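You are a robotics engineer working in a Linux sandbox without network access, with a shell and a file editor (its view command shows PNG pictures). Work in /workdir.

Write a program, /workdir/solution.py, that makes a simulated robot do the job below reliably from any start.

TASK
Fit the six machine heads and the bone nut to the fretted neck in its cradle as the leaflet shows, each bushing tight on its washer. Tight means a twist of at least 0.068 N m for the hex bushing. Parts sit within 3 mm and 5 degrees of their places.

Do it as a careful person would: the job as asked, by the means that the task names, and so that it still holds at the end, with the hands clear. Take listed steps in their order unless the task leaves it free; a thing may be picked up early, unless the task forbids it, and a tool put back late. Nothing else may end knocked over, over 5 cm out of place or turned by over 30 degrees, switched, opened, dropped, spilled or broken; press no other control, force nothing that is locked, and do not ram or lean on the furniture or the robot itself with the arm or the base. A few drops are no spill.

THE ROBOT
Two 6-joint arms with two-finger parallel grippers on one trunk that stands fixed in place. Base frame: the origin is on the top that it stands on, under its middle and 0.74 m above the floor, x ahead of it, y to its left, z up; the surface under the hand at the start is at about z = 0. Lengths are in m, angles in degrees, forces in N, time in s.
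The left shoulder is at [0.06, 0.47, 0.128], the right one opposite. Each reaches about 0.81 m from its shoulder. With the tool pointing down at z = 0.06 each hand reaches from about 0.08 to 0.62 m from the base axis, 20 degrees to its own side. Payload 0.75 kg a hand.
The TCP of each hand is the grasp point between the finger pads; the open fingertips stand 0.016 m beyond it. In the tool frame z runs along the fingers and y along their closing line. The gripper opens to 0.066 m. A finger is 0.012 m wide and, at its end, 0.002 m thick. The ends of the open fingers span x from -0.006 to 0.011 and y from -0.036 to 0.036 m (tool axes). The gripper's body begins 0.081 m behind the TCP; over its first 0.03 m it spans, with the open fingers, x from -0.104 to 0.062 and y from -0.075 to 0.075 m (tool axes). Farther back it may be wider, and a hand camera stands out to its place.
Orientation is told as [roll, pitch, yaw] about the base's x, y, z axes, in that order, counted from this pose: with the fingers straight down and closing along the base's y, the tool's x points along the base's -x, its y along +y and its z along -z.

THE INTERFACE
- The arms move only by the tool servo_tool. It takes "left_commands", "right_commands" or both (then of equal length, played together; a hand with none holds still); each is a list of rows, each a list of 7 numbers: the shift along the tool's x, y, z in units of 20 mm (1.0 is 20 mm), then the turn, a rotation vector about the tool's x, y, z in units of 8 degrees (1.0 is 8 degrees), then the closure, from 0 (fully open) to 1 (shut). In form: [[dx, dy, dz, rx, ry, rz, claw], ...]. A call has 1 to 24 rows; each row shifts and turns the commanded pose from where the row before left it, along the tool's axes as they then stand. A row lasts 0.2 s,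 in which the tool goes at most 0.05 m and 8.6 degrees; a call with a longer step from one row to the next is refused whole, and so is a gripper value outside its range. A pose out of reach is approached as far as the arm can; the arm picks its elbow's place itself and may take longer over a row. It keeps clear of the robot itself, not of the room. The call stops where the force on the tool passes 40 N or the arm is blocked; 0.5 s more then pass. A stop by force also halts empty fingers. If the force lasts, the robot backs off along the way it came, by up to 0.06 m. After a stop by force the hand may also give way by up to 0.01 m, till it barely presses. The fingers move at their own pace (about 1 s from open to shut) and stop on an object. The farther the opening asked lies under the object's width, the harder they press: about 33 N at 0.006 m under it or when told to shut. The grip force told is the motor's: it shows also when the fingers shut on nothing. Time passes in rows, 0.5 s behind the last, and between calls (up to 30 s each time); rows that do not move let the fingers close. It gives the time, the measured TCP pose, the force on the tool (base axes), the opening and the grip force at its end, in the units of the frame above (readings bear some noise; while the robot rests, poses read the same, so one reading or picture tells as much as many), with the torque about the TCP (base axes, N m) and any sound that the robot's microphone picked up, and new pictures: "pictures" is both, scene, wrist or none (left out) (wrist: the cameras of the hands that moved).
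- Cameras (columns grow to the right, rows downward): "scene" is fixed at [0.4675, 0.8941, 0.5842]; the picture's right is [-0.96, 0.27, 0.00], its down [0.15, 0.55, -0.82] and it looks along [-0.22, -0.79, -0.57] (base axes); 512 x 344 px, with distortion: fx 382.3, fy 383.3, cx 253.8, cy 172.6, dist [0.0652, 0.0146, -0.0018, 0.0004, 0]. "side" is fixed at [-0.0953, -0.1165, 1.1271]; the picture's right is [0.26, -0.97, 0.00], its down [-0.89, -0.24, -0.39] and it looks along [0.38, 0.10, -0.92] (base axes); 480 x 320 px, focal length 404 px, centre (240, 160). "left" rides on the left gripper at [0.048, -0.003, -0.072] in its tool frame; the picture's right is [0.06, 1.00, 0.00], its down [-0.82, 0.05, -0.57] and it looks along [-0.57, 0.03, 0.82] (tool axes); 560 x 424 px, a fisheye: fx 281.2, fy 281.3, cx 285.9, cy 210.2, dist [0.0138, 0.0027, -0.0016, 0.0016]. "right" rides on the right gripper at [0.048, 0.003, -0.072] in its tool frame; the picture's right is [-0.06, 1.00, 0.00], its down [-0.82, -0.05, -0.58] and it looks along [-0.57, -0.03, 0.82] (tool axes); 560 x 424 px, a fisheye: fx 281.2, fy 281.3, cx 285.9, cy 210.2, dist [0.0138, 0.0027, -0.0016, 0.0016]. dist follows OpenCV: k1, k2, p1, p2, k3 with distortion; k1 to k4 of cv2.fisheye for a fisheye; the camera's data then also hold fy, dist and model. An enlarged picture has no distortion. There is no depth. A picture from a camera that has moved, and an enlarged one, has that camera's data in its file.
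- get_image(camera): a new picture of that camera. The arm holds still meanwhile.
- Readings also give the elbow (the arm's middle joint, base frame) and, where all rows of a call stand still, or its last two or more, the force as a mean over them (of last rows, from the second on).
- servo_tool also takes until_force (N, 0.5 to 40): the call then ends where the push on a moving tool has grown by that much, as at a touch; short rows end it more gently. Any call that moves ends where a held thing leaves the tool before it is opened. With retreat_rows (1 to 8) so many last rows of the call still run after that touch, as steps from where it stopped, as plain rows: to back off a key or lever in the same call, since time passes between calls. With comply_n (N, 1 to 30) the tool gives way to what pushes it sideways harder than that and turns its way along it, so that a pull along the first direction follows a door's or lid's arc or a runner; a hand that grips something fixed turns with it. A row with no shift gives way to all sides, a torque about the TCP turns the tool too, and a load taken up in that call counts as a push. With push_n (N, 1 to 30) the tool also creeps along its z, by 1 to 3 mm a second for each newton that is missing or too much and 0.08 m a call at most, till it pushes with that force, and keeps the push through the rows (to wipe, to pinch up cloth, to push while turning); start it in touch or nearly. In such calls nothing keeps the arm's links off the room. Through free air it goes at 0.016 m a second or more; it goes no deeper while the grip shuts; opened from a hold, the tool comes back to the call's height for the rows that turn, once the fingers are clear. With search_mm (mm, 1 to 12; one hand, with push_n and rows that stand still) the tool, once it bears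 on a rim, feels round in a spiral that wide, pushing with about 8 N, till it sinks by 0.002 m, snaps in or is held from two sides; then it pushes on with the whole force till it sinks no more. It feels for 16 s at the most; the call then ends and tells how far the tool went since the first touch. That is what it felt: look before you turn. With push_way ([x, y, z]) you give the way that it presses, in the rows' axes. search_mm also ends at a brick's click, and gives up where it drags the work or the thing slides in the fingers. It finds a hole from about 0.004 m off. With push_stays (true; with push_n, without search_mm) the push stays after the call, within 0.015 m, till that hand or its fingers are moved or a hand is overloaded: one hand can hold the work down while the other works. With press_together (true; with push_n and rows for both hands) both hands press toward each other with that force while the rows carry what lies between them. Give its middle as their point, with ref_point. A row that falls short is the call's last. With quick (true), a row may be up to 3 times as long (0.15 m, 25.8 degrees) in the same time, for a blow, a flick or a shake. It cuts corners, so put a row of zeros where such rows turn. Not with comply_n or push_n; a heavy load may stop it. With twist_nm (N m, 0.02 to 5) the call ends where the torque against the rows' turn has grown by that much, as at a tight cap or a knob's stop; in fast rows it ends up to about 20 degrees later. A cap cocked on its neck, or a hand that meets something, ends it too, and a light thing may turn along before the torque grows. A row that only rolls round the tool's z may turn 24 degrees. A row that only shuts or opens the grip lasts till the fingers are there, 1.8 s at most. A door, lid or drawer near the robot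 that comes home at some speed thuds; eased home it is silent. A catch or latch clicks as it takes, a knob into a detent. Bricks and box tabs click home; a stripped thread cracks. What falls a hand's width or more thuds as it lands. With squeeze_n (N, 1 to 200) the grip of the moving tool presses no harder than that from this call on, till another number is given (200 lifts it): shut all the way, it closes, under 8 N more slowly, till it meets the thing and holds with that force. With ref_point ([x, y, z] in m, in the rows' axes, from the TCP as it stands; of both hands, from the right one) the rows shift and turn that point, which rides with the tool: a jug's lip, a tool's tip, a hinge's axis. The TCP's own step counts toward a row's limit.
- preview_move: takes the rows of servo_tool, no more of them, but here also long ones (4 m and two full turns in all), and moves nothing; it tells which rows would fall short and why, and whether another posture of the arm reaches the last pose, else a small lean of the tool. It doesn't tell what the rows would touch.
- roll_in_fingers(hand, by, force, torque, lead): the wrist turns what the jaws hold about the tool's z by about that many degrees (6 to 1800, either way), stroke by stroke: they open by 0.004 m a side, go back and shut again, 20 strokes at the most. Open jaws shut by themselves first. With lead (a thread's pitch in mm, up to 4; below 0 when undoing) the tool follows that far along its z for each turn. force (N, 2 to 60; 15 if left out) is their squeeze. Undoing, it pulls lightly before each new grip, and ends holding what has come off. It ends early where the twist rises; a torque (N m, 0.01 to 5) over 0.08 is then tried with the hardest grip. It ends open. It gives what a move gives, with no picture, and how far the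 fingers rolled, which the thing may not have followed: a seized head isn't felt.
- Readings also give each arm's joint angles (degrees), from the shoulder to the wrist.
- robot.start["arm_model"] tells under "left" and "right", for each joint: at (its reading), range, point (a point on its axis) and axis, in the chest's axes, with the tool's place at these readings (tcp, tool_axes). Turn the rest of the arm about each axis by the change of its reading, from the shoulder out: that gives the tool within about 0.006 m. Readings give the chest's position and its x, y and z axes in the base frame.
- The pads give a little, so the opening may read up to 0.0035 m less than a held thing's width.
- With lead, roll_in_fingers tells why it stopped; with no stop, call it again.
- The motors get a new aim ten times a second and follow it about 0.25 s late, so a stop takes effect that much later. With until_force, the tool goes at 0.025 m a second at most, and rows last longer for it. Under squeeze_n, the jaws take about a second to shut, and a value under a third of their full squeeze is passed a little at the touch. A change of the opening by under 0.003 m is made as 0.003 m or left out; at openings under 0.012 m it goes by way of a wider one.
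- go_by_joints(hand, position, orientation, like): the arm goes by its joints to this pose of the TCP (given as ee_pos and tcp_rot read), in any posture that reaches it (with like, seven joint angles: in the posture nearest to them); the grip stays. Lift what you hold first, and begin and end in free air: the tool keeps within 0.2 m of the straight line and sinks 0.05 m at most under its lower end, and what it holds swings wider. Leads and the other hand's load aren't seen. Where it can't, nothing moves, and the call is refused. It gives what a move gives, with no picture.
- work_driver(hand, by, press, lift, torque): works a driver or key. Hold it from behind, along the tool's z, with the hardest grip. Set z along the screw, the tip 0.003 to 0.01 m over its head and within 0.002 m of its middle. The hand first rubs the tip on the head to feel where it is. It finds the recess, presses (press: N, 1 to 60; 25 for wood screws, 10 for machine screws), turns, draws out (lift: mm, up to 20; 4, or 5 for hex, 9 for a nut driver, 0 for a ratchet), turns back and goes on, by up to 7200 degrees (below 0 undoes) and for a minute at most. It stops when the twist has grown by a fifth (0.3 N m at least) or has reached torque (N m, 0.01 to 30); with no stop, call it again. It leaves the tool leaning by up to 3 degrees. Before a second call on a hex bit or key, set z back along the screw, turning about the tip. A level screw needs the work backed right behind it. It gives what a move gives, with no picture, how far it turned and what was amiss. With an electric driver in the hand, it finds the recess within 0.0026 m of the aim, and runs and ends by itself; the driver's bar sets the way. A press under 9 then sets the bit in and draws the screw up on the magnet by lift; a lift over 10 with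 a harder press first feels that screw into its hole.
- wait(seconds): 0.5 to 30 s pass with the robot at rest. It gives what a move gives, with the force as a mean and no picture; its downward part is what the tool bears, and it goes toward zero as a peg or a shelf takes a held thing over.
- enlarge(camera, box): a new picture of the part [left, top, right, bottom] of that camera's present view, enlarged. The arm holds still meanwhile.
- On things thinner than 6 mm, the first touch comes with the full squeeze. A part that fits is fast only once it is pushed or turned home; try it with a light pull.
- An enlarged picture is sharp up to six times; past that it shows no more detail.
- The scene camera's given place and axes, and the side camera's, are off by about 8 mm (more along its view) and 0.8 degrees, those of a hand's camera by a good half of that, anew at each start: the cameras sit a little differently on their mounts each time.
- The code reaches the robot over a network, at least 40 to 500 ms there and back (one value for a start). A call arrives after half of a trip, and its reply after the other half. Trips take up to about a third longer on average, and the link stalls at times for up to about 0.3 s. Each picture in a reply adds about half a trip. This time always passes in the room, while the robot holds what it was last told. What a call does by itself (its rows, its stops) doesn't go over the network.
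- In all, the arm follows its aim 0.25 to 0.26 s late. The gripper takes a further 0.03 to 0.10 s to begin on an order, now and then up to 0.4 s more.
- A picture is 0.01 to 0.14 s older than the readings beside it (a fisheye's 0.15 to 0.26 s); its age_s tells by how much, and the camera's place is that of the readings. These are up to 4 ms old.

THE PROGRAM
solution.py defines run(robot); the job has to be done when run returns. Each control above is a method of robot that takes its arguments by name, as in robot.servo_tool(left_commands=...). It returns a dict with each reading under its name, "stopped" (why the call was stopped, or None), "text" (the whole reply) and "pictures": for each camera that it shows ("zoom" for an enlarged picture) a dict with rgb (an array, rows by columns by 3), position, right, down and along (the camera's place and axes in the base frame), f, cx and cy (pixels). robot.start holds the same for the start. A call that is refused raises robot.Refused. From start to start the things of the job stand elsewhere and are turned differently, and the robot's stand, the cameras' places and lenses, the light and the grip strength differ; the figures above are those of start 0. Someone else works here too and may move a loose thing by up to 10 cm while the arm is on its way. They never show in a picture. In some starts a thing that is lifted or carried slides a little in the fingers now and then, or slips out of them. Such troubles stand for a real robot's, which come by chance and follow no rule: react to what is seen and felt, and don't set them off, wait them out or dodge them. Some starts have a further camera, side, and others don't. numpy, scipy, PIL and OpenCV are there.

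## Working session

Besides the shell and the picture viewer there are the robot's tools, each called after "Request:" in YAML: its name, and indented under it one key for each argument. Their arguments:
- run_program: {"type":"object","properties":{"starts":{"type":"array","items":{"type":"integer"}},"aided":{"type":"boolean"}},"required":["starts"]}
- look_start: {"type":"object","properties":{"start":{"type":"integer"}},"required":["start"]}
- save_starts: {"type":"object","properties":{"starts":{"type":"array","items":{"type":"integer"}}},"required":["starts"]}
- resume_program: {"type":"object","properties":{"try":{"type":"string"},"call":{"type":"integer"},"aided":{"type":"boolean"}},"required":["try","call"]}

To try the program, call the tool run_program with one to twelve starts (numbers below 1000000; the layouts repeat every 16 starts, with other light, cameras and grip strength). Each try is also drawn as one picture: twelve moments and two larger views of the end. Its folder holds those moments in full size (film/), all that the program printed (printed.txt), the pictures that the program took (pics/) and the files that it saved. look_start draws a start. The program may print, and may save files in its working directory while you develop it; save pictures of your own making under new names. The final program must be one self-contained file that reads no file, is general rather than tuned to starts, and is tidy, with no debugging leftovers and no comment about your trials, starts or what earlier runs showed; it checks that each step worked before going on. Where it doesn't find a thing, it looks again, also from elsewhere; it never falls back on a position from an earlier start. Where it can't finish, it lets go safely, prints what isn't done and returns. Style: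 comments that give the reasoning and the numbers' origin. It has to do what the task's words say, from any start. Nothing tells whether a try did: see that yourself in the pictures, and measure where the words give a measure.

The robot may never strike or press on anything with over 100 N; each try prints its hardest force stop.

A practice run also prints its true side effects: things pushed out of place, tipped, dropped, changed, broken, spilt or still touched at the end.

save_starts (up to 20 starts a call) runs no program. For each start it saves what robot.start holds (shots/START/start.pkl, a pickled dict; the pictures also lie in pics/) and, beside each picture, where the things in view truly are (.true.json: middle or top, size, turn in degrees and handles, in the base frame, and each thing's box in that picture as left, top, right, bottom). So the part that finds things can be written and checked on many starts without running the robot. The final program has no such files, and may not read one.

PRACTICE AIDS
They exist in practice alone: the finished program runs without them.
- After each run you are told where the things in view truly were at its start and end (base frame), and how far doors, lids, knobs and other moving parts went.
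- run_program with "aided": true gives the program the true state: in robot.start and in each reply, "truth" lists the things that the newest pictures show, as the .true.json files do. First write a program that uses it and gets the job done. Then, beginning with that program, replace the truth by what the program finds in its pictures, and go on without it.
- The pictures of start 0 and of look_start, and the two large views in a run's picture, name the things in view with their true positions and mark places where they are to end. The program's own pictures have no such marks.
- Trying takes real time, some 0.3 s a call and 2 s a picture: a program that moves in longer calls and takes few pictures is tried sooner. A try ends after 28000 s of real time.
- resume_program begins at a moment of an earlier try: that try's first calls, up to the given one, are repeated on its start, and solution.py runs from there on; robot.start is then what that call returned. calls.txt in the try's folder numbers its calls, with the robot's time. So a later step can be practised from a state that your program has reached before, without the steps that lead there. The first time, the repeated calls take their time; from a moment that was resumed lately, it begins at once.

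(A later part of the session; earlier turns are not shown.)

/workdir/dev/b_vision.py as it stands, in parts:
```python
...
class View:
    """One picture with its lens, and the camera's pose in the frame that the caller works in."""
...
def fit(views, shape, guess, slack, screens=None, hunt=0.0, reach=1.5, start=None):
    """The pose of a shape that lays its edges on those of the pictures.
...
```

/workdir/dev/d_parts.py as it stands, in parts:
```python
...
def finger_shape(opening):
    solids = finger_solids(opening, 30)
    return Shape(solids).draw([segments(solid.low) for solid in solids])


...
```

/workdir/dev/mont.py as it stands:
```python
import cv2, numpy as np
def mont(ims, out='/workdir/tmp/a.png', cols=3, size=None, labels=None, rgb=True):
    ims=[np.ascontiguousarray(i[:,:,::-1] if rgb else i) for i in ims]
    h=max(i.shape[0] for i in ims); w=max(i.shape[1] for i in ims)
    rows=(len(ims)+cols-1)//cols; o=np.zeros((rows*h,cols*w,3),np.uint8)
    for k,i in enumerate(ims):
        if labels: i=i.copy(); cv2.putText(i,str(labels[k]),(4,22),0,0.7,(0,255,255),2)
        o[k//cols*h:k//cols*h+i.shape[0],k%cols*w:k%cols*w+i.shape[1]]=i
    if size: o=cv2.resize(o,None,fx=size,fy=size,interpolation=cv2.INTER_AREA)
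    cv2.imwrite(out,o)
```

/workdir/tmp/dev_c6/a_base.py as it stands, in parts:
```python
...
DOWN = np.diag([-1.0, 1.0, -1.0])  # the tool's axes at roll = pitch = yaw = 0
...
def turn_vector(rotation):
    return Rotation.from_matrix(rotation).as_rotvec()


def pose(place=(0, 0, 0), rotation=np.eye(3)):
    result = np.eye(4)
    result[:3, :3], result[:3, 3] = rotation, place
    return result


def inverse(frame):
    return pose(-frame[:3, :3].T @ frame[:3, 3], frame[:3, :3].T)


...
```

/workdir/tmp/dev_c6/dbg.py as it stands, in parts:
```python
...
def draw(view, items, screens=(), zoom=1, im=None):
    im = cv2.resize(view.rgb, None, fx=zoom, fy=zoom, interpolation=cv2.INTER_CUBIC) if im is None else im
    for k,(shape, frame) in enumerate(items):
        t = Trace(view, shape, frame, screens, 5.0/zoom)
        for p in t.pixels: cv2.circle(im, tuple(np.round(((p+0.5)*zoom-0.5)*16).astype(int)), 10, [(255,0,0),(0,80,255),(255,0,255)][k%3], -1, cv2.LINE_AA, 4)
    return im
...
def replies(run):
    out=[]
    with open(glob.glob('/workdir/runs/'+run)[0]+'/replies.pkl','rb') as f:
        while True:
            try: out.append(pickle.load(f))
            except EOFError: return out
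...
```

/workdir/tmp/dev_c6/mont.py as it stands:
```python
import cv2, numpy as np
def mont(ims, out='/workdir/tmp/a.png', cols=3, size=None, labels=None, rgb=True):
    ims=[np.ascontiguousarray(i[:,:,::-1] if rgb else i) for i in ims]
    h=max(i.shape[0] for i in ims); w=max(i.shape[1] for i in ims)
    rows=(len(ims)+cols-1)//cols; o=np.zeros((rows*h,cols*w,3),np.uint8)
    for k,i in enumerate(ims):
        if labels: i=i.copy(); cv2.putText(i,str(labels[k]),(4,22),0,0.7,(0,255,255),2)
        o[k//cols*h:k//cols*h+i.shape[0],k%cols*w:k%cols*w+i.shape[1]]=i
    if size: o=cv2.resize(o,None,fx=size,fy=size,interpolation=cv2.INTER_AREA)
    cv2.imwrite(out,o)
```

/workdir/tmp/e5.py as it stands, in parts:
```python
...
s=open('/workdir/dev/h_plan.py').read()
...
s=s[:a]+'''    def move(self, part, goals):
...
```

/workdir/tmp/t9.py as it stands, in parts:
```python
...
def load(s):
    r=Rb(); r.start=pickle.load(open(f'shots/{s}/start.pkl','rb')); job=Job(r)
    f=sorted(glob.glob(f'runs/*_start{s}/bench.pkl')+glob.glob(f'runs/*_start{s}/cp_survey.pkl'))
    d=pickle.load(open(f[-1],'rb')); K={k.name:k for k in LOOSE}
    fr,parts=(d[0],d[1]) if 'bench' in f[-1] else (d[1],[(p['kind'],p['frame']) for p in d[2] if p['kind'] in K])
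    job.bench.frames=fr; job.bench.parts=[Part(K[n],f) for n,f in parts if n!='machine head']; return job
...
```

```bash
cd /workdir && cat dev/y_note.py tmp/full.py dev/dbg.py dev/ed.py dev/show.py dev/sumry.py mk.sh from.sh
```

```text
import pickle, time
np.set_printoptions(precision=2, suppress=True, linewidth=200)
DEV = {"n": 0, "calls": 0, "t": 0.0}


def note(*words, view=None, items=(), screens=()):
    words = " ".join("%.2f" % w if isinstance(w, (float, np.floating)) else str(w) for w in words)
    tag = ""
    if view is not None:
        DEV["n"] += 1
        tag = " #%d" % DEV["n"]
        im = view.rgb.copy()
        for k, (shape, frame) in enumerate(items):
            for p in Trace(view, shape, frame, screens, 6.0).pixels:
                cv2.circle(im, tuple(np.round(p * 16).astype(int).tolist()), 12, [(255, 0, 0), (0, 80, 255), (255, 0, 255)][k % 3], -1, cv2.LINE_AA, 4)
        cv2.imwrite("n%03d.jpg" % DEV["n"], im[:, :, ::-1])
        with open("views.pkl", "ab") as f:
            pickle.dump((DEV["n"], {**view.__dict__, "rgb": cv2.imencode(".jpg", view.rgb, [1, 97])[1], "blurred": {}, "sloped": {}}, [frame for _, frame in items], [(s.low, s.high) for s in screens]), f)
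    with open("log.txt", "a") as f:
        f.write("[%d %.0f] %s%s\n" % (DEV["calls"], DEV["t"], words, tag))


class Counted:
    def __init__(self, robot):
        self.robot = robot

    def __getattr__(self, name):
        thing = getattr(self.robot, name)
        if name in ("start", "Refused"):
            return thing

        def call(**k):
            DEV["calls"] += 1
            reply = thing(**k)
            DEV["t"] = reply.get("t", DEV["t"])
            with open("replies.pkl", "ab") as f:
                pickle.dump((DEV["calls"], name, k, {a: b for a, b in reply.items() if a not in ("pictures", "text")}, [(a.aim, a.sides) for a in DEV.get("arms", [])]), f)
            if reply.get("truth"):
                DEV["truth"] = reply["truth"]
            if reply.get("stopped"):
                note("STOPPED", name, reply["stopped"])
            for line in reply["text"].split("\n"):
                if "sound" in line.lower() or "hear" in line.lower():
                    note("SOUND", line[:200])
            return reply
        return call


def checkpoint(job, name):
    arms = [{k: v for k, v in arm.__dict__.items() if k not in ("robot", "reply", "lens", "other")} for arm in job.arms]
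    for arm, d in zip(job.arms, arms):
        d["lens"] = {**arm.lens.__dict__, "rgb": None, "blurred": {}, "sloped": {}}
    parts = [{**p.__dict__, "kind": p.kind.name, "setbacks": []} for p in job.bench.parts]
    extra = {k: v for k, v in job.__dict__.items() if k not in ("robot", "bench", "left", "right", "arms", "held", "grip", "holder", "stop")}
    pickle.dump((arms, job.bench.frames, parts, extra), open("cp_%s.pkl" % name, "wb"))
    note("CHECKPOINT", name)


def restore(robot, data):
    arms, frames, parts, extra = pickle.loads(data)
    job = Job.__new__(Job)
    job.robot, job.bench, job.held, job.arms = robot, Bench(), None, []
    job.holder = job.last_seen = job.origin = None; job.sought = True; job.rounds = 0
    job.__dict__.update(extra)
    for d in arms:
        arm = Arm.__new__(Arm)
        arm.__dict__.update(d)
        arm.robot, arm.lens = robot, View.__new__(View)
        arm.lens.__dict__.update(d["lens"])
        job.arms.append(arm)
        before = arm.joints
        arm.note(robot.start)
        if np.abs(before - arm.joints).max() > 1:
            arm.aim, arm.sides, arm.claw = arm.joints.copy(), np.zeros(6), max(0.0, 1 - arm.opening / OPEN)
    job.left, job.right = job.arms
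    job.left.other, job.right.other = job.right, job.left
    job.bench.frames = frames
    kinds = {k.name: k for k in (HEAD, BUSHING, NUT, WASHER)}
    for d in parts:
        part = Part(None, None)
        part.__dict__.update({**d, "kind": kinds[d["kind"]]})
        job.bench.parts.append(part)
    return job


def dev_run(job, first=0, skip=()):
    DEV["arms"] = job.arms
    for k, (name, step) in enumerate(job.steps()):
        if k < first or k in skip:
            continue
        try:
            job.attempt(step)
        except Failed as reason:
            note("FAILED", name, reason)
            print("FAILED", name, reason)
            break
        checkpoint(job, str(k))
    else:
        print("done")
    job.attempt(job.leave)


def run(robot):
    dev_run(Job(Counted(robot)))
import sys, pickle, glob, time
sys.path.insert(0,'/workdir/dev')
from mont import mont
import numpy as np
np.set_printoptions(precision=2, suppress=True, linewidth=170)
for _f in sorted(glob.glob('/workdir/dev/[a-y]_*.py')): exec(compile(open(_f).read(), _f, 'exec'))
def draw(view, items, screens=(), zoom=1, im=None):
    im = cv2.resize(view.rgb, None, fx=zoom, fy=zoom, interpolation=cv2.INTER_CUBIC) if im is None else im
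    for k,(shape, frame) in enumerate(items):
        t = Trace(view, shape, frame, screens, 5.0/zoom)
        for p in t.pixels: cv2.circle(im, tuple(np.round(((p+0.5)*zoom-0.5)*16).astype(int)), 10, [(255,0,0),(0,80,255),(255,0,255)][k%3], -1, cv2.LINE_AA, 4)
    return im
def rectify(view, frame, x0, x1, y0, y1, z, res=8, grid=10):
    xs=np.arange(x0,x1,1/res); ys=np.arange(y1,y0,-1/res)
    P=np.stack([*np.meshgrid(xs,ys),np.full((len(ys),len(xs)),float(z))],-1)
    px=view.project(apply(frame,P)).astype(np.float32)
    im=cv2.remap(view.rgb,px[...,0],px[...,1],cv2.INTER_CUBIC)
    if grid:
        for x in np.arange(np.ceil(x0/grid)*grid,x1,grid):
            for y in np.arange(np.ceil(y0/grid)*grid,y1,grid): cv2.circle(im,(int(round((x-x0)*res)),int(round((y1-y)*res))),1,(255,0,0),-1)
            cv2.putText(im,'%g'%x,(int((x-x0)*res)-8,12),0,0.4,(255,255,0))
        for y in np.arange(np.ceil(y0/grid)*grid,y1,grid): cv2.putText(im,'%g'%y,(0,int((y1-y)*res)+4),0,0.4,(255,255,0))
    return im
def measure(views, frames, make, g, free, screens=None, rounds=(6,4,3,3), verbose=True):
    """joint fit of geometry g (dict) and one pose per view"""
    from scipy.optimize import least_squares
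    g=dict(g); frames=list(frames); screens=screens or [[]]*len(views)
    for w in rounds:
        sh=make(g); rows=[]; rhs=[]; nv=len(views)
        for k,(v,f) in enumerate(zip(views,frames)):
            t=Trace(v,sh,f,screens[k],4.0); t.search(max(6,1.5*w)); m,wt=t.misses(f,0.37*w)
            wt=np.sqrt(wt)
            eye=apply(inverse(f),v.frame[:3,3])
            def pairs(s): return np.vstack(s.lines+[np.stack([so.low,so.high],1) for so in s.solids])
            pa=pairs(sh); d=pa[:,1]-pa[:,0]; u=np.clip(np.einsum('nmk,mk->nm',t.points[:,None]-pa[None,:,0],d)/((d*d).sum(1)+1e-12),0,1)
            idx=np.argmin(np.linalg.norm(pa[None,:,0]+u[...,None]*d[None]-t.points[:,None],axis=2),1); u=u[np.arange(len(idx)),idx][:,None]
            R=t.rates(f,f[:3,3]); J=np.zeros((len(m),len(free)+6*nv)); J[:,len(free)+6*k:len(free)+6*k+6]=R
            for j,n in enumerate(free):
                pb=pairs(make({**g,n:g[n]+0.01}))-pa
                J[:,j]=np.sum(((pb[idx,0]*(1-u)+pb[idx,1]*u)@f[:3,:3].T)*R[:,:3],1)/0.01
            rows.append(J*wt[:,None]); rhs.append(m*wt)
        J=np.vstack(rows); r=np.concatenate(rhs); H=J.T@J+np.diag([1.]*len(free)+[0.01,0.01,0.01,10,10,10]*nv)
        s=-np.linalg.solve(H,J.T@r); sd=np.sqrt(np.diag(np.linalg.inv(H)))
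        for j,n in enumerate(free): g[n]+=s[j]
        for k in range(nv):
            d=s[len(free)+6*k:][:6]; frames[k]=pose(frames[k][:3,3]+d[:3],turn(d[3:])@frames[k][:3,:3])
    if verbose: print(' '.join('%s=%.2f(%.2f)'%(n,g[n],sd[j]) for j,n in enumerate(free)),'rms %.2f'%np.sqrt((r**2).mean()))
    return g,frames
def unpack(d):
    v=View.__new__(View); v.__dict__.update(d); v.blurred={}; v.sloped={}; return v
def loadviews(run):
    V={}
    with open(glob.glob('/workdir/runs/'+run)[0]+'/views.pkl','rb') as f:
        while True:
            try: n,d,fr,sc=pickle.load(f)
            except EOFError: return V
            d['rgb']=cv2.imdecode(d['rgb'],1); V[n]=(unpack(d),fr,[Solid(*s) for s in sc])
def replies(run):
    out=[]
    with open(glob.glob('/workdir/runs/'+run)[0]+'/replies.pkl','rb') as f:
        while True:
            try: out.append(pickle.load(f))
            except EOFError: return out
def offline(run,name,call=None,rrun=None):
    class Fake: pass
    r=Fake(); R=[x for x in replies(rrun or run) if 'left_ee_pos' in x[3] and (call is None or x[0]<=call)]; r.start=R[-1][3]
    global note
    note=lambda *a,**k: print(*a)
    return restore(r,open(glob.glob('/workdir/runs/'+run)[0]+'/cp_%s.pkl'%name,'rb').read())
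def sub(f,a,b,n=1):
    f='/workdir/dev/'+f+'.py'; s=open(f).read(); assert s.count(a)>=1,(f,a); assert n==0 or s.count(a)==n,(f,a,s.count(a)); open(f,'w').write(s.replace(a,b))
import sys; sys.path.insert(0,'/workdir/dev')
from mont import mont
import cv2,glob
d=glob.glob('/workdir/runs/'+sys.argv[1])[0]; n=[int(a) for a in sys.argv[2:]]
cols=min(len(n),4 if len(n)>6 else 3)
mont([cv2.imread(f'{d}/n{k:03d}.jpg') for k in n],cols=cols,labels=n,rgb=False,size=0.7 if cols==4 else 0.9)
import sys,glob,re
keys=('MISHAP','FAILED','LOST','STOPPED','SOUND','CHECKPOINT')
for d in sorted(glob.glob('/workdir/runs/%s*'%sys.argv[1]),key=lambda d:int(d.split('start')[1])):
    L=open(d+'/log.txt').read().split('\n')[:-1]
    print('==',d.split('/')[-1],'end',L[-1].split(']')[0],'sinks',sum(' sink ' in l for l in L),'takes',sum(' gripped ' in l for l in L))
    for l in L:
        if any(k in l for k in keys[:-1]) and 'torque grew' not in l: print('   ',l[:150])
#!/bin/bash
cd /workdir; cat dev/[a-y]_*.py $1 > solution.py; python3 -c "import ast;ast.parse(open('solution.py').read())"
#!/bin/bash
# from.sh RUN STEP (0 survey, 1-6 heads, 7 neck, 8-13 washers, 14-19 bushings): resume after that step
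cd /workdir; sed "s/DONE/$2/" tmp/from.py > tmp/_from.py; ./res.sh $1 $2 tmp/_from.py
```

```bash
cd /workdir && grep -n "" runs/032_start111/log.txt | awk -F'[][ ]' '1' | sed -n '/LOST washer/,+60p' | cut -c1-170; echo; grep -n "" runs/032_start106/log.txt | sed -n '/LOST washer/,+50p' | cut -c1-170
```

```text
305:[506 790] LOST washer [330.71 201.98  79.25] #149
306:[508 796] lookout #150
307:[510 800] lookout #151
308:[512 806] lookout #152
309:[512 806] large strip 0.89 0.99 [428.17 322.06  -0.5 ] 0.94 [(322, 0.99)]
310:[514 812] see 0.63 48 moved [-1.25  0.25 -0.69] [1.64 2.52 2.25] #153
311:[515 812] see 0.38 147 moved [-1.23  0.8  -0.65] [-1.18  1.61  4.02] #154
312:[516 812] see 0.42 157 moved [-0.86  0.87 -0.83] [ 0.12  2.98 -1.39] #155
313:[517 812] see 0.43 170 moved [-1.22  0.92  0.07] [  0.57   3.68 -10.78] #156
314:[518 812] see 0.46 168 moved [-1.32 -0.2  -0.8 ] [ -1.56   0.41 -10.79] #157
315:[519 812] see 0.42 175 moved [-0.6   0.04 -0.25] [ 0.07  2.57 -4.55] #158
316:[520 812] see 0.16 114 moved [-1.33 -2.01  0.22] [-0.09 -0.37  1.51] #159
317:[521 812] see 0.18 125 moved [-1.69 -2.28 -0.64] [-0.29  0.3   3.41] #160
318:[522 812] see 0.20 136 moved [-0.64 -1.91 -0.17] [0.41 0.65 0.34] #161
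319:[523 812] see 0.24 141 moved [-0.04 -1.72 -0.34] [0.53 0.41 1.1 ] #162
320:[524 812] see 0.24 151 moved [ 0.07  0.12 -0.32] [0.44 0.32 6.62] #163
321:[525 812] see 0.63 11 moved [-1.95  4.35 -0.25] [ 0.07  0.06 -0.43] #164
322:[527 822] lookout #165
323:[529 826] lookout #166
324:[531 833] lookout #167
325:[532 833] spot steel [232.77 166.87  52.  ] washer 0.28 30 [231.62 164.12  47.46] -1.00 #168
326:[533 833] spot steel [282.39 163.87  51.  ] washer 0.45 32 [279.98 155.91  46.71] -1.00 #169
327:[534 833] spot steel [336.78 235.19   6.  ] washer 0.51 173 [335.75 232.13   0.49] 1.00 #170
328:[535 833] spot steel [407.83 273.92  28.  ] washer 0.49 168 [409.85 272.33  20.76] 1.00 #171
329:[537 843] lookout #172
330:[538 843] spot steel [334.56 232.2    6.  ] washer 0.50 144 [335.54 233.09  -0.4 ] 1.00 #173
331:[539 843] spot steel [405.33 236.32  25.  ] washer 0.54 127 [406.98 235.98  18.24] 1.00 #174
332:[541 850] lookout #175
333:[542 850] spot steel [244.09 176.1   52.  ] washer 0.19 154 [241.78 178.95  45.86] 1.00 #176
334:[543 850] spot steel [333.51 232.45   6.  ] washer 0.51 108 [336.4  232.55  -0.12] 1.00 #177
335:[545 857] lookout #178
336:[546 857] spot steel [335.41 230.41   6.  ] washer 0.53 98 [335.4  233.16  -0.03] 1.00 #179
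337:[547 857] spot steel [407.27 233.31  25.  ] washer 0.50 112 [408.04 233.35  19.3 ] 1.00 #180
338:[549 863] lookout #181
339:[550 863] spot steel [283.09 161.69  52.  ] washer 0.34 21 [280.3  156.86  47.52] -1.00 #182
340:[552 868] lookout #183
341:[554 872] lookout #184
342:[555 872] spot steel [-85.13 389.46   6.  ] washer 0.16 47 [-92.47 389.05  -0.39] 1.00 #185
343:[557 878] lookout #186
344:[558 878] spot steel [658.21 557.25   6.  ] washer 0.20 41 [663.5  566.3   -0.25] 1.00 #187
345:[560 883] lookout #188
346:[562 888] lookout #189
347:[563 888] spot steel [336.07 235.88   6.  ] washer 0.59 84 [336.14 233.13   0.2 ] 1.00 #190
348:[564 888] spot steel [650.22 562.77   6.  ] washer 0.16 97 [654.8  568.55  -0.15] 1.00 #191
349:[565 888] spot steel [407.18 274.77  25.  ] washer 0.51 102 [408.83 274.63  18.42] 1.00 #192
350:[567 897] lookout #193
351:[568 897] spot steel [147.24 609.25   6.  ] washer 0.20 31 [139.22 611.76   1.47] -1.00 #194
352:[570 904] lookout #195
353:[572 908] lookout #196
354:[573 908] spot steel [636.81 565.87   6.  ] washer 0.30 83 [642.71 570.22  -0.51] 1.00 #197
355:[574 908] spot steel [ 86.02 801.82   6.  ] washer 0.18 34 [ 82.57 804.84  -0.28] 1.00 #198
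356:[575 908] spot steel [ 85.99 733.6    6.  ] washer 0.34 18 [ 84.25 741.95  -0.18] 1.00 #199
357:[576 908] spot steel [160.32 809.91   6.  ] washer 0.21 45 [156.37 814.69  -0.22] 1.00 #200
358:[578 914] lookout #201
359:[579 914] spot steel [657.37 566.51   6.  ] washer 0.31 119 [665.28 570.99   0.44] 1.00 #202
360:[579 914] MISHAP a washer is not in sight
361:[581 919] lookout #203
362:[583 923] lookout #204
363:[585 929] lookout #205
364:[585 929] large strip 0.89 0.99 [427.89 322.55  -0.68] 0.74 [(323, 0.99)]
365:[587 934] see 0.66 31 moved [-1.53 -0.01 -0.38] [0.79 0.87 2.15] #206

296:[465 808] LOST washer [312.36 140.45  71.86] #143
297:[467 812] lookout #144
298:[469 817] lookout #145
299:[471 823] lookout #146
300:[471 823] large strip 0.89 1.00 [456.86 308.11   0.11] -4.77 [(308, 1.0)]
301:[473 830] see 0.00 0 moved [0. 0. 0.] [0. 0. 0.] #147
302:[474 830] see 0.42 148 moved [-0.07  0.65 -1.31] [ 2.54 -0.16 -4.18] #148
303:[475 830] see 0.44 160 moved [-0.47  0.5  -1.05] [0.54 1.64 2.82] #149
304:[476 830] see 0.45 171 moved [-0.47  0.15 -0.75] [ 0.85  1.43 -3.15] #150
305:[477 830] see 0.44 175 moved [-1.08 -0.09 -0.19] [-1.46 -2.06 10.75] #151
306:[478 830] see 0.46 175 moved [-0.6  -0.43  0.35] [-0.6   1.99  7.13] #152
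307:[479 830] see 0.19 119 moved [-0.54 -1.07  0.01] [-0.57  0.53 -2.89] #153
308:[480 830] see 0.24 132 moved [-1.54 -1.75  0.89] [-0.24 -0.28 -0.92] #154
309:[481 830] see 0.24 137 moved [-0.58 -1.88  0.1 ] [-0.06 -0.28 -0.79] #155
310:[482 830] see 0.22 141 moved [ 0.67 -1.74 -0.19] [ 0.49  0.56 -0.41] #156
311:[483 830] see 0.27 153 moved [ 0.46  0.51 -0.48] [-0.03 -0.01  1.03] #157
312:[484 830] see 0.38 57 moved [-1.15  3.3  -0.65] [ 0.6   1.01 -2.64] #158
313:[486 843] lookout #159
314:[487 843] spot steel [327.92 113.94  52.  ] washer 0.51 51 [334.6  106.21  46.97] -1.00 #160
315:[489 849] lookout #161
316:[490 849] spot steel [262.91 150.46  52.  ] washer 0.21 62 [262.22 147.56  48.54] -1.00 #162
317:[491 849] spot steel [258.12  49.98  53.  ] washer 0.30 61 [259.16  51.79  49.08] -1.00 #163
318:[492 849] spot steel [257.03  96.14  51.  ] washer 0.41 29 [259.56  92.68  46.43] -1.00 #164
319:[494 860] lookout #165
320:[495 860] spot steel [381.17 161.98   6.  ] washer 0.50 175 [381.27 159.05   0.42] 1.00 #166
321:[496 860] spot steel [325.94 158.86  52.  ] washer 0.34 50 [321.13 157.07  47.5 ] -1.00 #167
322:[497 860] spot steel [259.29 119.27  52.  ] washer 0.18 163 [255.72 112.33  47.12] 1.00 #168
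323:[499 869] lookout #169
324:[500 869] spot steel [250.19 178.04  19.  ] washer 0.26 49 [247.3  177.29  14.49] -1.00 #170
325:[501 869] spot steel [-93.37 228.18   6.  ] washer 0.37 16 [-101.72  228.39   -0.19] 1.00 #171
326:[502 869] spot steel [-80.31 304.5    6.  ] washer 0.30 18 [-83.38 309.57  -0.42] 1.00 #172
327:[503 869] spot steel [377.98 160.56   6.  ] washer 0.55 122 [381.58 159.11  -0.24] 1.00 #173
328:[504 869] spot steel [320.85  41.54  53.  ] washer 0.29 39 [321.13  41.87  48.57] -1.00 #174
329:[505 869] spot steel [261.5   43.48  53.  ] washer 0.25 41 [265.16  39.89  48.6 ] -1.00 #175
330:[506 869] spot steel [-86.16 253.18   6.  ] washer 0.32 17 [-94.38 254.27  -0.12] 1.00 #176
331:[508 882] lookout #177
332:[509 882] spot steel [380.97 157.49   6.  ] washer 0.50 143 [381.91 159.07  -0.32] 1.00 #178
333:[511 887] lookout #179
334:[512 887] spot steel [380.77 160.28   6.  ] washer 0.52 132 [382.6  159.54  -0.2 ] 1.00 #180
335:[514 894] lookout #181
336:[515 894] spot steel [326.56  69.64  52.  ] washer 0.19 94 [322.69  63.85  45.54] 1.00 #182
337:[516 894] spot steel [259.3 147.8  52. ] washer 0.21 68 [255.2  146.81  45.46] 1.00 #183
338:[517 894] spot steel [259.21 111.78  52.  ] washer 0.22 67 [255.58 108.96  45.42] 1.00 #184
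339:[518 894] spot steel [381.93 159.68   6.  ] washer 0.50 128 [382.09 158.6    0.11] 1.00 #185
340:[519 894] spot steel [322.67 161.61  52.  ] washer 0.26 35 [321.3  157.15  47.52] -1.00 #186
341:[521 904] lookout #187
342:[523 909] lookout #188
343:[525 914] lookout #189
344:[526 914] spot steel [-34.9   58.01   6.  ] washer 0.32 17 [-37.52  50.82  -0.17] 1.00 #190
345:[528 920] lookout #191
346:[529 920] spot steel [696.67 557.07   6.  ] washer 0.20 43 [707.09 565.59   0.19] 1.00 #192
```

```bash
cd /workdir && python3 dev/show.py 032_start111 170 173 177 179 190 149 && cp tmp/a.png tmp/b.png && python3 dev/show.py 032_start106 166 173 178 180 185 143
```

```text
(no output)
```

View /workdir/tmp/b.png

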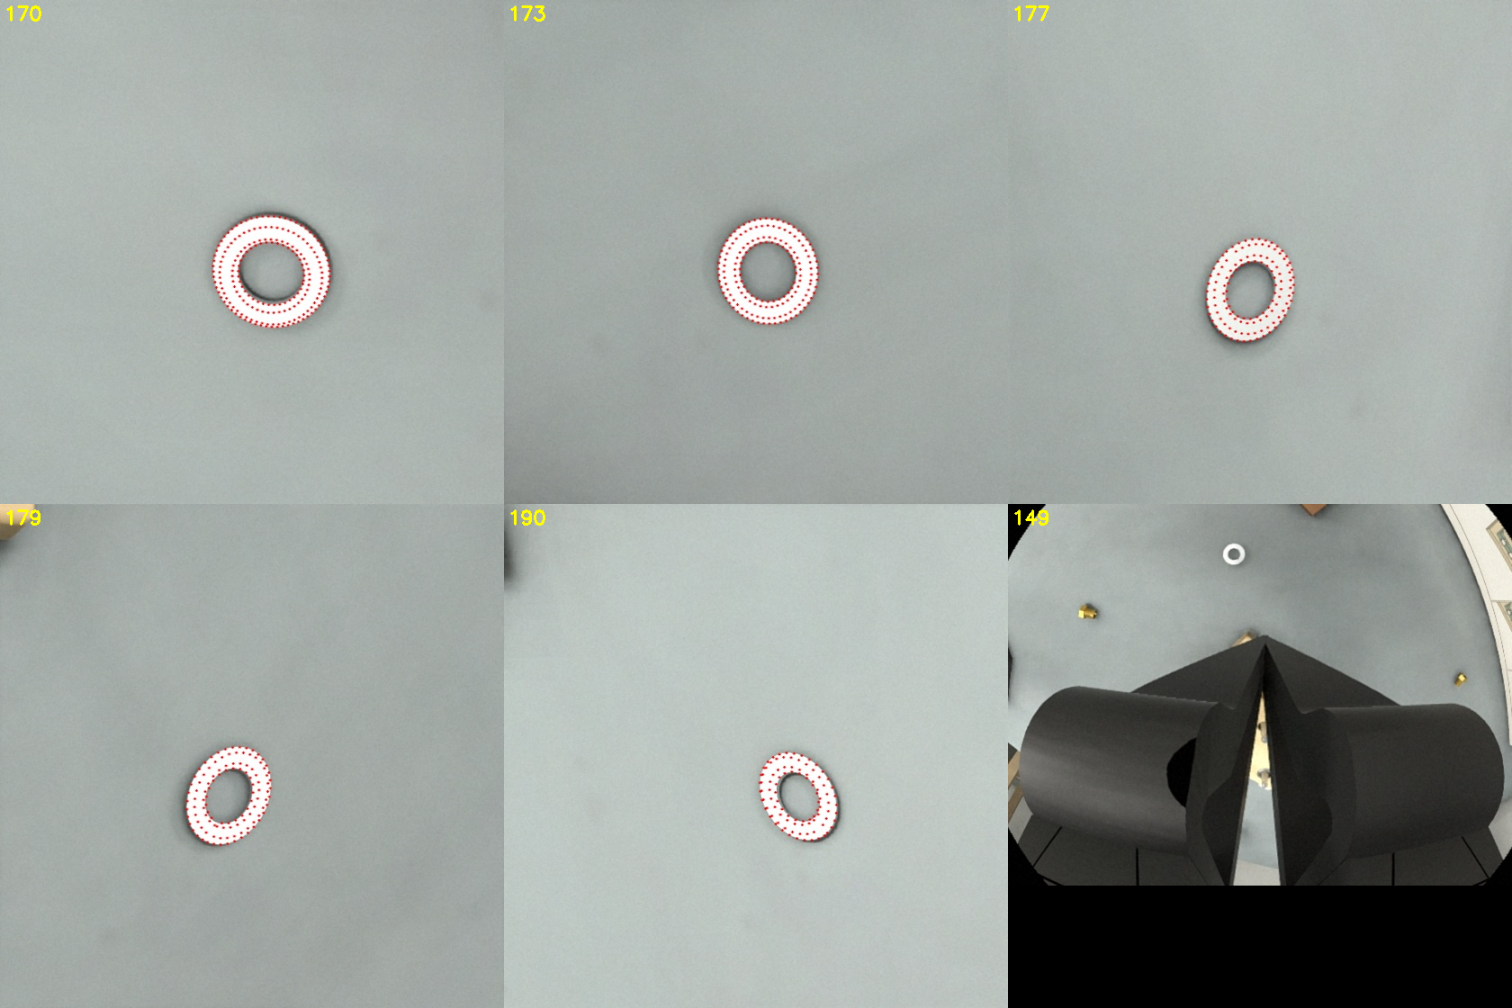

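View /workdir/tmp/a.png

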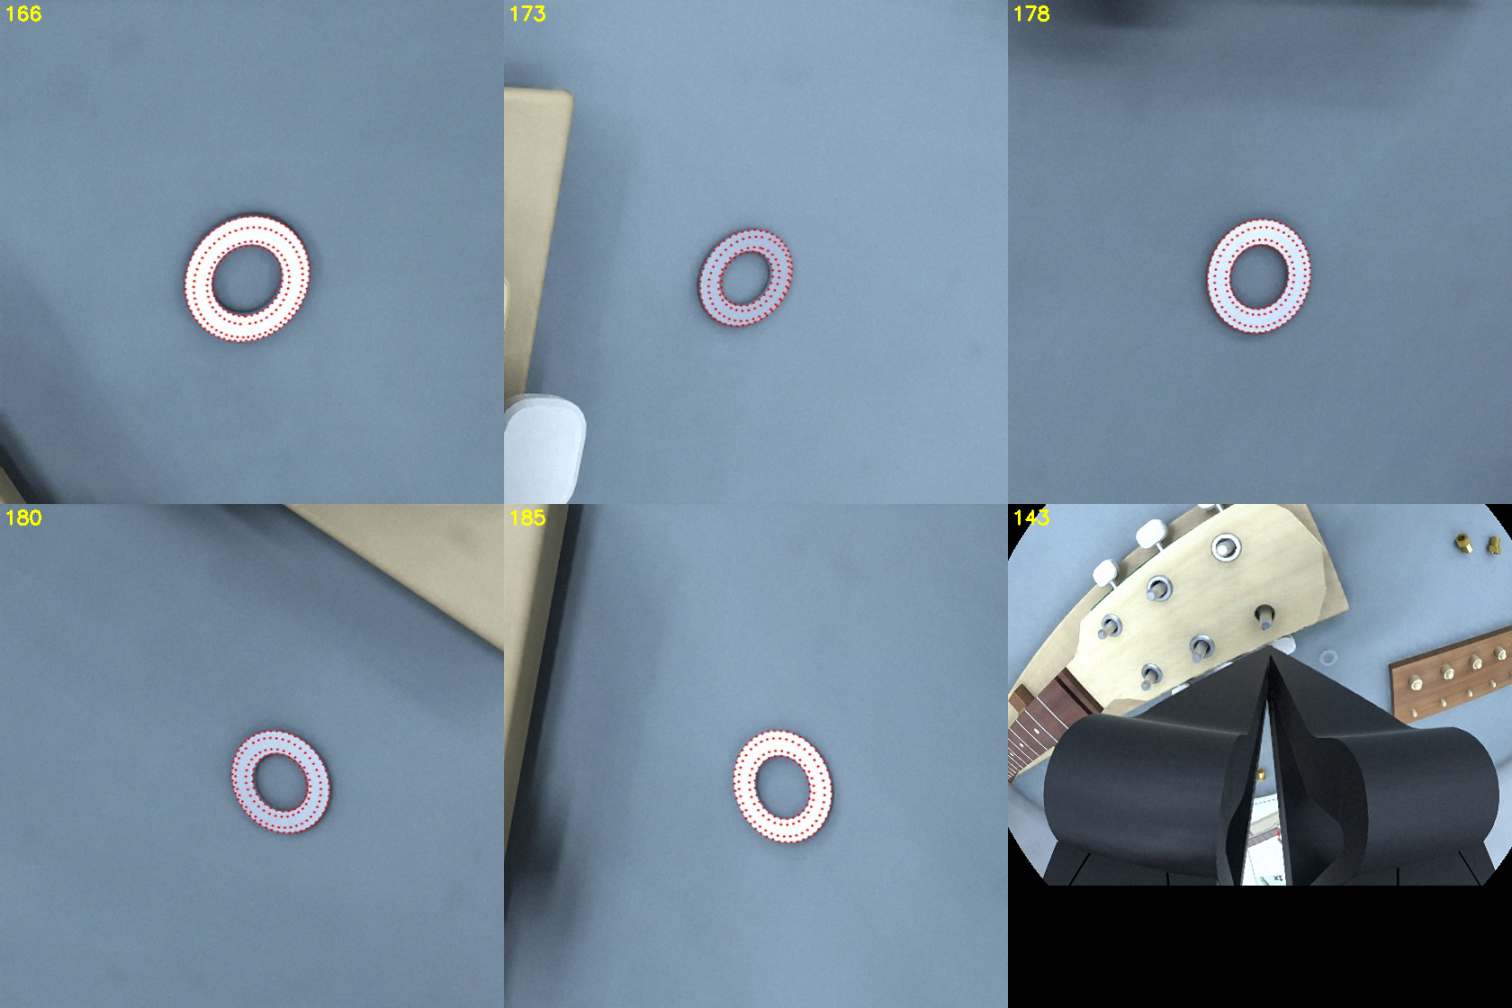

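```bash
cd /workdir && ls runs/032_start101/pics | grep -v json | head; ls tmp | head -100 | tr '\n' ' '; cat tmp/exp.py | head -60; cat res.sh tmp/from.py
```

```text
000_left.png
000_right.png
000_scene.png
000_side.png
002_zoom.png
005_zoom.png
_cp.py _from.py a.png a.py b.png c.png cal.pkl cal.py cal2.py cal3.pkl cap.py dev_c6 e1.py e2.py e3.py e4.py e5.py e6.py exp.py exp1.py exp10.py exp11.py exp12.py exp13.py exp2.py exp3.py exp4.py exp5.py exp6.py exp7.py exp8.py exp9.py few.py from.py full.py geo1.py geo2.py geo3.py geo4.py geo5.py geo6.py geo7.py hs.pkl lag.pkl lag.py lag2.py lag3.py m_scene0.png m_scene1.png m_side0.png m_side1.png o1.txt o2.txt p1.txt plan.py probe.py rt.py t1.py t10.py t11.py t12.py t13.py t14.py t15.py t16.py t17.py t18.py t18b.py t2.py t20.py t21.py t22.py t23.py t24.py t25.py t26.py t3.py t4.py t5.py t6.py t7.py t8.py t9.py undefined.py 

def run(robot):
    job = Job(Counted(robot))
    DEV["arms"] = job.arms
    job.attempt(job.survey)
    checkpoint(job, "0")
    arm = job.left
    place = job.planner().free_places()[0]
    part = job.loose(WASHER)
    job.attempt(lambda: job.bring(job.loose(WASHER), [pose(place + Z * 30, turn(Z, yaw)) for yaw in range(0, 360, 30)]))
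    part = job.held
    job.travel(arm, pose(place + Z * 70, arm.tool[:3, :3]))
    job.release(arm)
    job.lose(part)
    job.find_washers()
    note("WASHERS", len(job.bench.loose(WASHER)))
    job.find_parts([WASHER], job.last_seen)
    checkpoint(job, "1")
    part = job.loose(WASHER)
    note("FOUND", part.frame[:3, 3], part.frame[2, 2])
    if part.frame[2, 3] > 8:
        return
    for force, lean in ((3, 0), (6, 0), (1.5, 0), (10, 0), (3, 12), (6, 12), (3, 0), (6, 0)):
        try:
            middle = apply(part.frame, Z * 0.75) * [1, 1, 0]
            tool = pose(middle + Z * 1.5, tool_axes(heading(middle - arm.shoulder), lean)) @ pose(-FINGERTIPS)
            job.travel(arm, arm.over(tool, FINGERTIPS, HOVER), 23, [part])
            job.see_part(arm, part, RESTING, 8)
            middle = apply(part.frame, Z * 0.75)
            tool = pose(middle + Z * 1.5, tool[:3, :3]) @ pose(-FINGERTIPS)
            job.descend(arm, tool, FINGERTIPS)
            arm.push(force)
            z1 = apply(arm.tool, FINGERTIPS) - middle
            arm.claw = 1.0
            stop = arm.call([STILL] * 7, push_n=force, push_way=(-arm.tool[2, :3]).tolist())
            note("PINCH", force, lean, z1, apply(arm.tool, FINGERTIPS) - middle, arm.opening, arm.force, stop)
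            job.held, job.holder, job.grip, job.hold = part, arm, WASHER.grips[0], inverse(part.frame) @ arm.tool
            if job.holds(arm):
                job.rise(arm, 40)
                job.see_held(arm)
                job.travel(arm, shifted(arm.tool, [0, -100, 0]))
                job.travel(arm, shifted(arm.tool, [0, 100, 0]))
                job.see_held(arm)
                note("CARRIED", arm.opening, job.hold[:3, 3])
                job.descend(arm, shifted(tool, Z * 3), FINGERTIPS, 2, 1)
            job.release(arm)
        except Mishap as mishap:
            note("MISHAP", mishap)
            job.held = job.holder = None
            job.recover()
#!/bin/bash
# res.sh RUN CHECKPOINT exp.py : solution.py with the checkpoint embedded as CP
cd /workdir; python3 -c "
import base64,sys
print('\nimport base64\nCP=base64.b64decode(%r)'%base64.b64encode(open('runs/$1/cp_$2.pkl','rb').read()))" > tmp/_cp.py
cat dev/[a-y]_*.py tmp/_cp.py $3 > solution.py; python3 -c "import ast;ast.parse(open('solution.py').read())"; grep "CHECKPOINT $2\$" runs/$1/log.txt


def run(robot):
    dev_run(restore(Counted(robot), CP), DONE + 1)
```

```bash
cd /workdir && python3 - <<'E'
exec(open('dev/dbg.py').read())
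import json
ims=[]
for n in ('000_left','002_zoom','005_zoom'):
    ims.append(cv2.imread('runs/032_start101/pics/%s.png'%n))
    j=json.load(open('runs/032_start101/pics/%s.json'%n)); print({k:(v if len(str(v))<90 else '...') for k,v in j.items()})
mont(ims,cols=3,rgb=False,size=0.9)
E
```

```text
{'position': [0.2433, 0.1992, 0.3807], 'right': [-0.0565, 0.9983, 0.0111], 'down': [0.8217, 0.0401, 0.5685], 'along': [0.5671, 0.0412, -0.8226], 'f': 281.2, 'cx': 285.9, 'cy': 210.2, 'fy': 281.3, 'dist': [0.0138, 0.0027, -0.0016, 0.0016], 'model': 'fisheye', 'age_s': 0.229}
{'position': [0.2434, 0.1992, 0.3806], 'right': [-0.0566, 0.9983, 0.0105], 'down': [0.8221, 0.0406, 0.568], 'along': [0.5665, 0.0408, -0.823], 'f': 400.1, 'cx': 281.9, 'cy': 357.0, 'age_s': 0.232}
{'position': [0.2226, 0.1986, 0.4012], 'right': [-0.0543, 0.9984, 0.0118], 'down': [0.8221, 0.038, 0.568], 'along': [0.5667, 0.0406, -0.8229], 'f': 400.1, 'cx': 281.9, 'cy': 357.0, 'age_s': 0.24}
```

View /workdir/tmp/a.png

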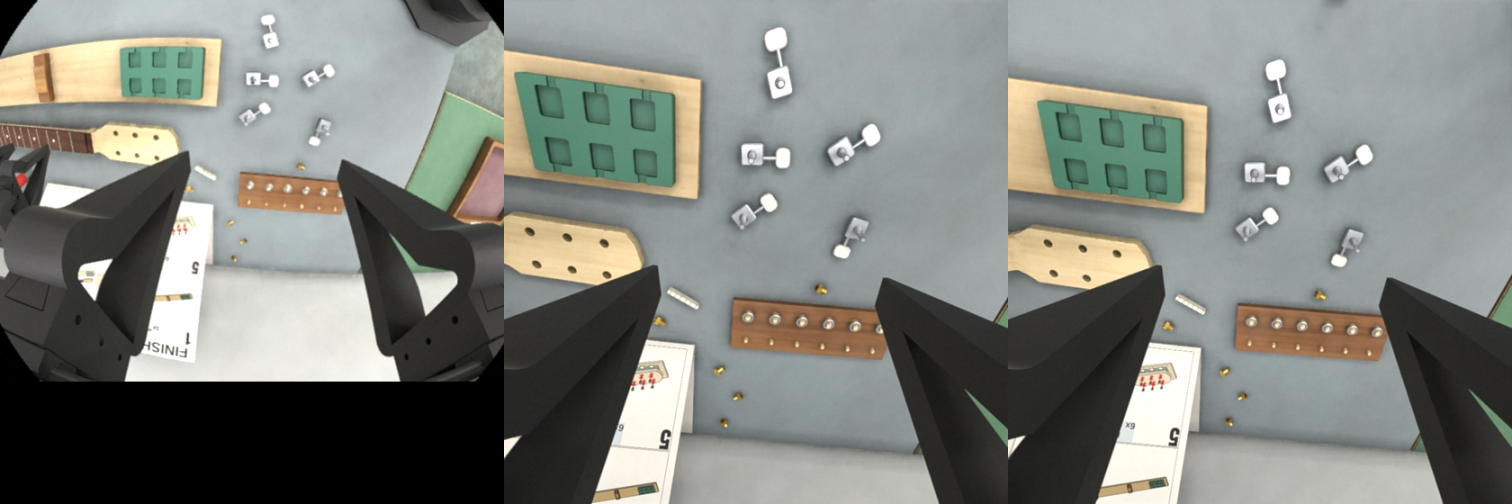

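```bash
cd /workdir && cat > tmp/t30.py <<'E'
exec(open('dev/dbg.py').read())
import json,os,re
def load(d,n):
    j=json.load(open(f'{d}/pics/{n}.json')); j['rgb']=cv2.imread(f'{d}/pics/{n}.png')[:,:,::-1].copy(); return View(j)
cases=[]
for d in sorted(glob.glob('runs/03[0-2]_start*')+glob.glob('runs/02[7-9]_start*')):
    if not os.path.exists(d+'/replies.pkl') or not os.path.exists(d+'/pics/002_zoom.png'): continue
    R=[]
    with open(d+'/replies.pkl','rb') as f:
        for _ in range(6):
            try: R.append(pickle.load(f))
            except EOFError: break
    for k,r in enumerate(R[:5]):
        if r[1]=='enlarge' and os.path.exists(f'{d}/pics/{r[0]:03d}_zoom.png'):
            side=r[2]['camera']; rep=R[k-1][3]
            if rep.get(side+'_grip_width',0)<0.06: continue
            axes = Rotation.from_euler("xyz", rep[side + "_tcp_rot"], degrees=True).as_matrix() @ DOWN
            read = pose(1000 * np.array(rep[side + "_ee_pos"]), axes)
            v=load(d,'%03d_zoom'%r[0]); v.frame=inverse(read)@v.told
            cases.append((d[5:],side,v,1000*rep[side+'_grip_width']))
if __name__=='__main__':
  ims=[]
  for name,side,v,op in cases:
    f=fit([v], finger_shape(op), pose(), (5, 5, 5, 0.6, 0.6, 0.6), hunt=9, reach=4)
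    print(name,side,'%.2f'%f.share,f.count,f.frame[:3,3],np.degrees(turn_vector(f.frame[:3,:3])))
    if f.share<0.8: ims.append(draw(v,[(finger_shape(op),f.frame),(finger_shape(op),pose())]))
  mont(ims[:6],cols=3,size=0.9)
E
python3 tmp/t30.py
```

```text
027_start16 left 0.98 122 [-3.36 -4.04 -1.34] [0.08 0.04 0.35]
027_start16 right 0.98 126 [ 2.86 -4.46 -6.25] [ 0.2   0.01 -0.03]
027_start19 left 0.94 121 [-3.96 -5.88 -0.36] [ 0.02 -0.54  0.31]
027_start19 right 0.91 118 [-6.16  1.9   0.22] [-0.13  0.07 -0.04]
027_start21 left 0.98 124 [-1.87  2.86 -1.23] [0.14 0.23 0.03]
027_start21 right 0.98 118 [-2.03 -3.04  4.29] [ 0.1   0.3  -0.03]
027_start23 left 0.94 123 [-0.59  1.06 -0.91] [ 0.12  0.32 -0.3 ]
027_start23 right 0.91 119 [-4.56  1.06  1.77] [ 0.25  0.16 -0.24]
028_start32 left 0.98 119 [2.68 1.95 5.43] [-0.18  0.28  0.5 ]
028_start32 right 0.98 124 [ 0.03  3.38 -3.8 ] [ 0.26  0.15 -0.48]
028_start33 left 0.96 116 [-4.22 -3.89  4.37] [ 0.3   0.17 -0.21]
028_start33 right 0.98 125 [ 1.73 -3.16 -6.23] [ 0.23  0.21 -0.02]
028_start37 left 0.98 121 [ 0.63 -4.96  1.91] [-0.05  0.3   0.23]
028_start37 right 0.99 122 [ 1.4  -1.48 -1.96] [ 0.09 -0.15  0.07]
028_start39 left 0.92 124 [-0.31  1.8  -2.49] [-0.02  0.09  0.36]
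028_start39 right 0.98 124 [ 3.68 -4.25 -5.56] [-0.11 -0.39  0.23]
028_start40 left 0.99 122 [ 2.27 -1.38  4.61] [ 0.17 -0.02  0.22]
028_start40 right 0.99 123 [ 0.81 -0.28  0.94] [ 0.13 -0.12 -0.45]
028_start41 left 0.97 117 [-2.55 -2.58  4.95] [-0.29 -0.04  0.39]
028_start41 right 0.98 122 [ 3.54  6.43 -2.55] [-0.14  0.01  0.1 ]
028_start42 left 0.97 121 [-0.63  3.87  3.15] [ 0.07  0.36 -0.09]
028_start42 right 0.97 116 [-3.3   3.63  3.3 ] [ 0.21 -0.06 -0.36]
028_start43 left 0.99 117 [-0.69  0.09  7.77] [ 0.24  0.32 -0.05]
028_start43 right 0.97 112 [-4.02 -1.13  8.95] [ 0.29  0.07 -0.01]
028_start44 left 0.96 118 [-5.3   3.41  1.23] [ 0.09  0.16 -0.03]
028_start44 right 0.88 123 [-5.21  0.23 -3.91] [ 0.13  0.25 -0.15]
028_start45 left 0.97 121 [-7.84 -1.27 -1.02] [-0.16  0.25 -0.21]
028_start45 right 0.97 126 [ 8.55  2.05 -6.61] [ 0.42  0.53 -0.24]
031_start33 left 0.96 116 [-4.22 -3.89  4.37] [ 0.3   0.18 -0.22]
031_start33 right 0.98 125 [ 1.73 -3.16 -6.24] [ 0.23  0.21 -0.02]
031_start40 left 0.99 122 [ 2.27 -1.38  4.61] [ 0.17 -0.02  0.22]
031_start40 right 0.99 123 [ 0.81 -0.28  0.94] [ 0.13 -0.12 -0.45]
031_start43 left 0.99 117 [-0.69  0.09  7.77] [ 0.24  0.32 -0.05]
031_start43 right 0.97 112 [-4.02 -1.12  8.94] [ 0.3   0.08 -0.  ]
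031_start44 left 0.96 118 [-5.3   3.41  1.23] [ 0.09  0.16 -0.03]
031_start44 right 0.87 123 [-5.22  0.24 -3.9 ] [ 0.14  0.22 -0.13]
032_start101 left 0.61 125 [-5.07  1.05 -2.25] [-0.18  0.4  -0.13]
032_start101 left 0.62 124 [-4.87  0.8  -3.11] [-0.03  0.39 -0.32]
032_start102 left 0.97 121 [-2.18  5.11  0.87] [ 0.04  0.24 -0.23]
032_start102 right 0.96 122 [-2.44 -2.5  -3.47] [-0.09  0.24  0.12]
032_start103 left 0.98 123 [ 4.2  -3.06 -0.44] [-0.18 -0.23  0.35]
032_start103 right 0.95 115 [-5.38 -3.39  5.86] [0.09 0.26 0.28]
032_start105 left 0.98 119 [ 0.84 -0.88  4.22] [0.34 0.21 0.04]
032_start105 right 0.95 123 [-1.94 -1.4   0.7 ] [-0.32  0.28  0.26]
032_start106 left 0.98 126 [ 2.44  1.09 -6.43] [0.1  0.13 0.15]
032_start106 right 0.98 120 [0.85 4.25 1.64] [ 0.   -0.    0.08]
032_start108 left 0.98 124 [-3.46 -0.12 -0.34] [ 0.09  0.1  -0.04]
032_start108 right 0.98 122 [-3.56  0.52  0.37] [ 0.39  0.04 -0.1 ]
032_start109 left 0.97 124 [ 3.63 -3.72 -2.58] [0.16 0.22 0.28]
032_start109 right 0.79 122 [-4.67  1.04 -0.47] [-0.04 -0.27  0.9 ]
032_start111 left 0.98 126 [ 5.36 -0.3  -6.01] [-0.05 -0.03 -0.07]
032_start111 right 0.91 125 [-0.   -3.39 -7.8 ] [-0.13 -0.02  0.04]
032_start40 left 0.99 122 [ 2.27 -1.38  4.61] [ 0.17 -0.02  0.22]
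032_start40 right 0.99 123 [ 0.81 -0.28  0.94] [ 0.13 -0.12 -0.45]
032_start43 left 0.99 117 [-0.69  0.09  7.77] [ 0.24  0.32 -0.05]
032_start43 right 0.97 112 [-4.02 -1.13  8.94] [ 0.28  0.05 -0.01]
032_start96 left 0.99 125 [ 7.01 -1.27 -3.97] [ 0.53  0.3  -0.41]
032_start96 right 0.97 118 [-1.21  3.47  3.09] [-0.26 -0.14 -0.01]
032_start97 left 0.96 125 [ 1.06  1.47 -3.79] [ 0.61  0.16 -0.09]
032_start97 right 0.98 124 [-0.52  0.46 -1.86] [ 0.01  0.23 -0.21]
```

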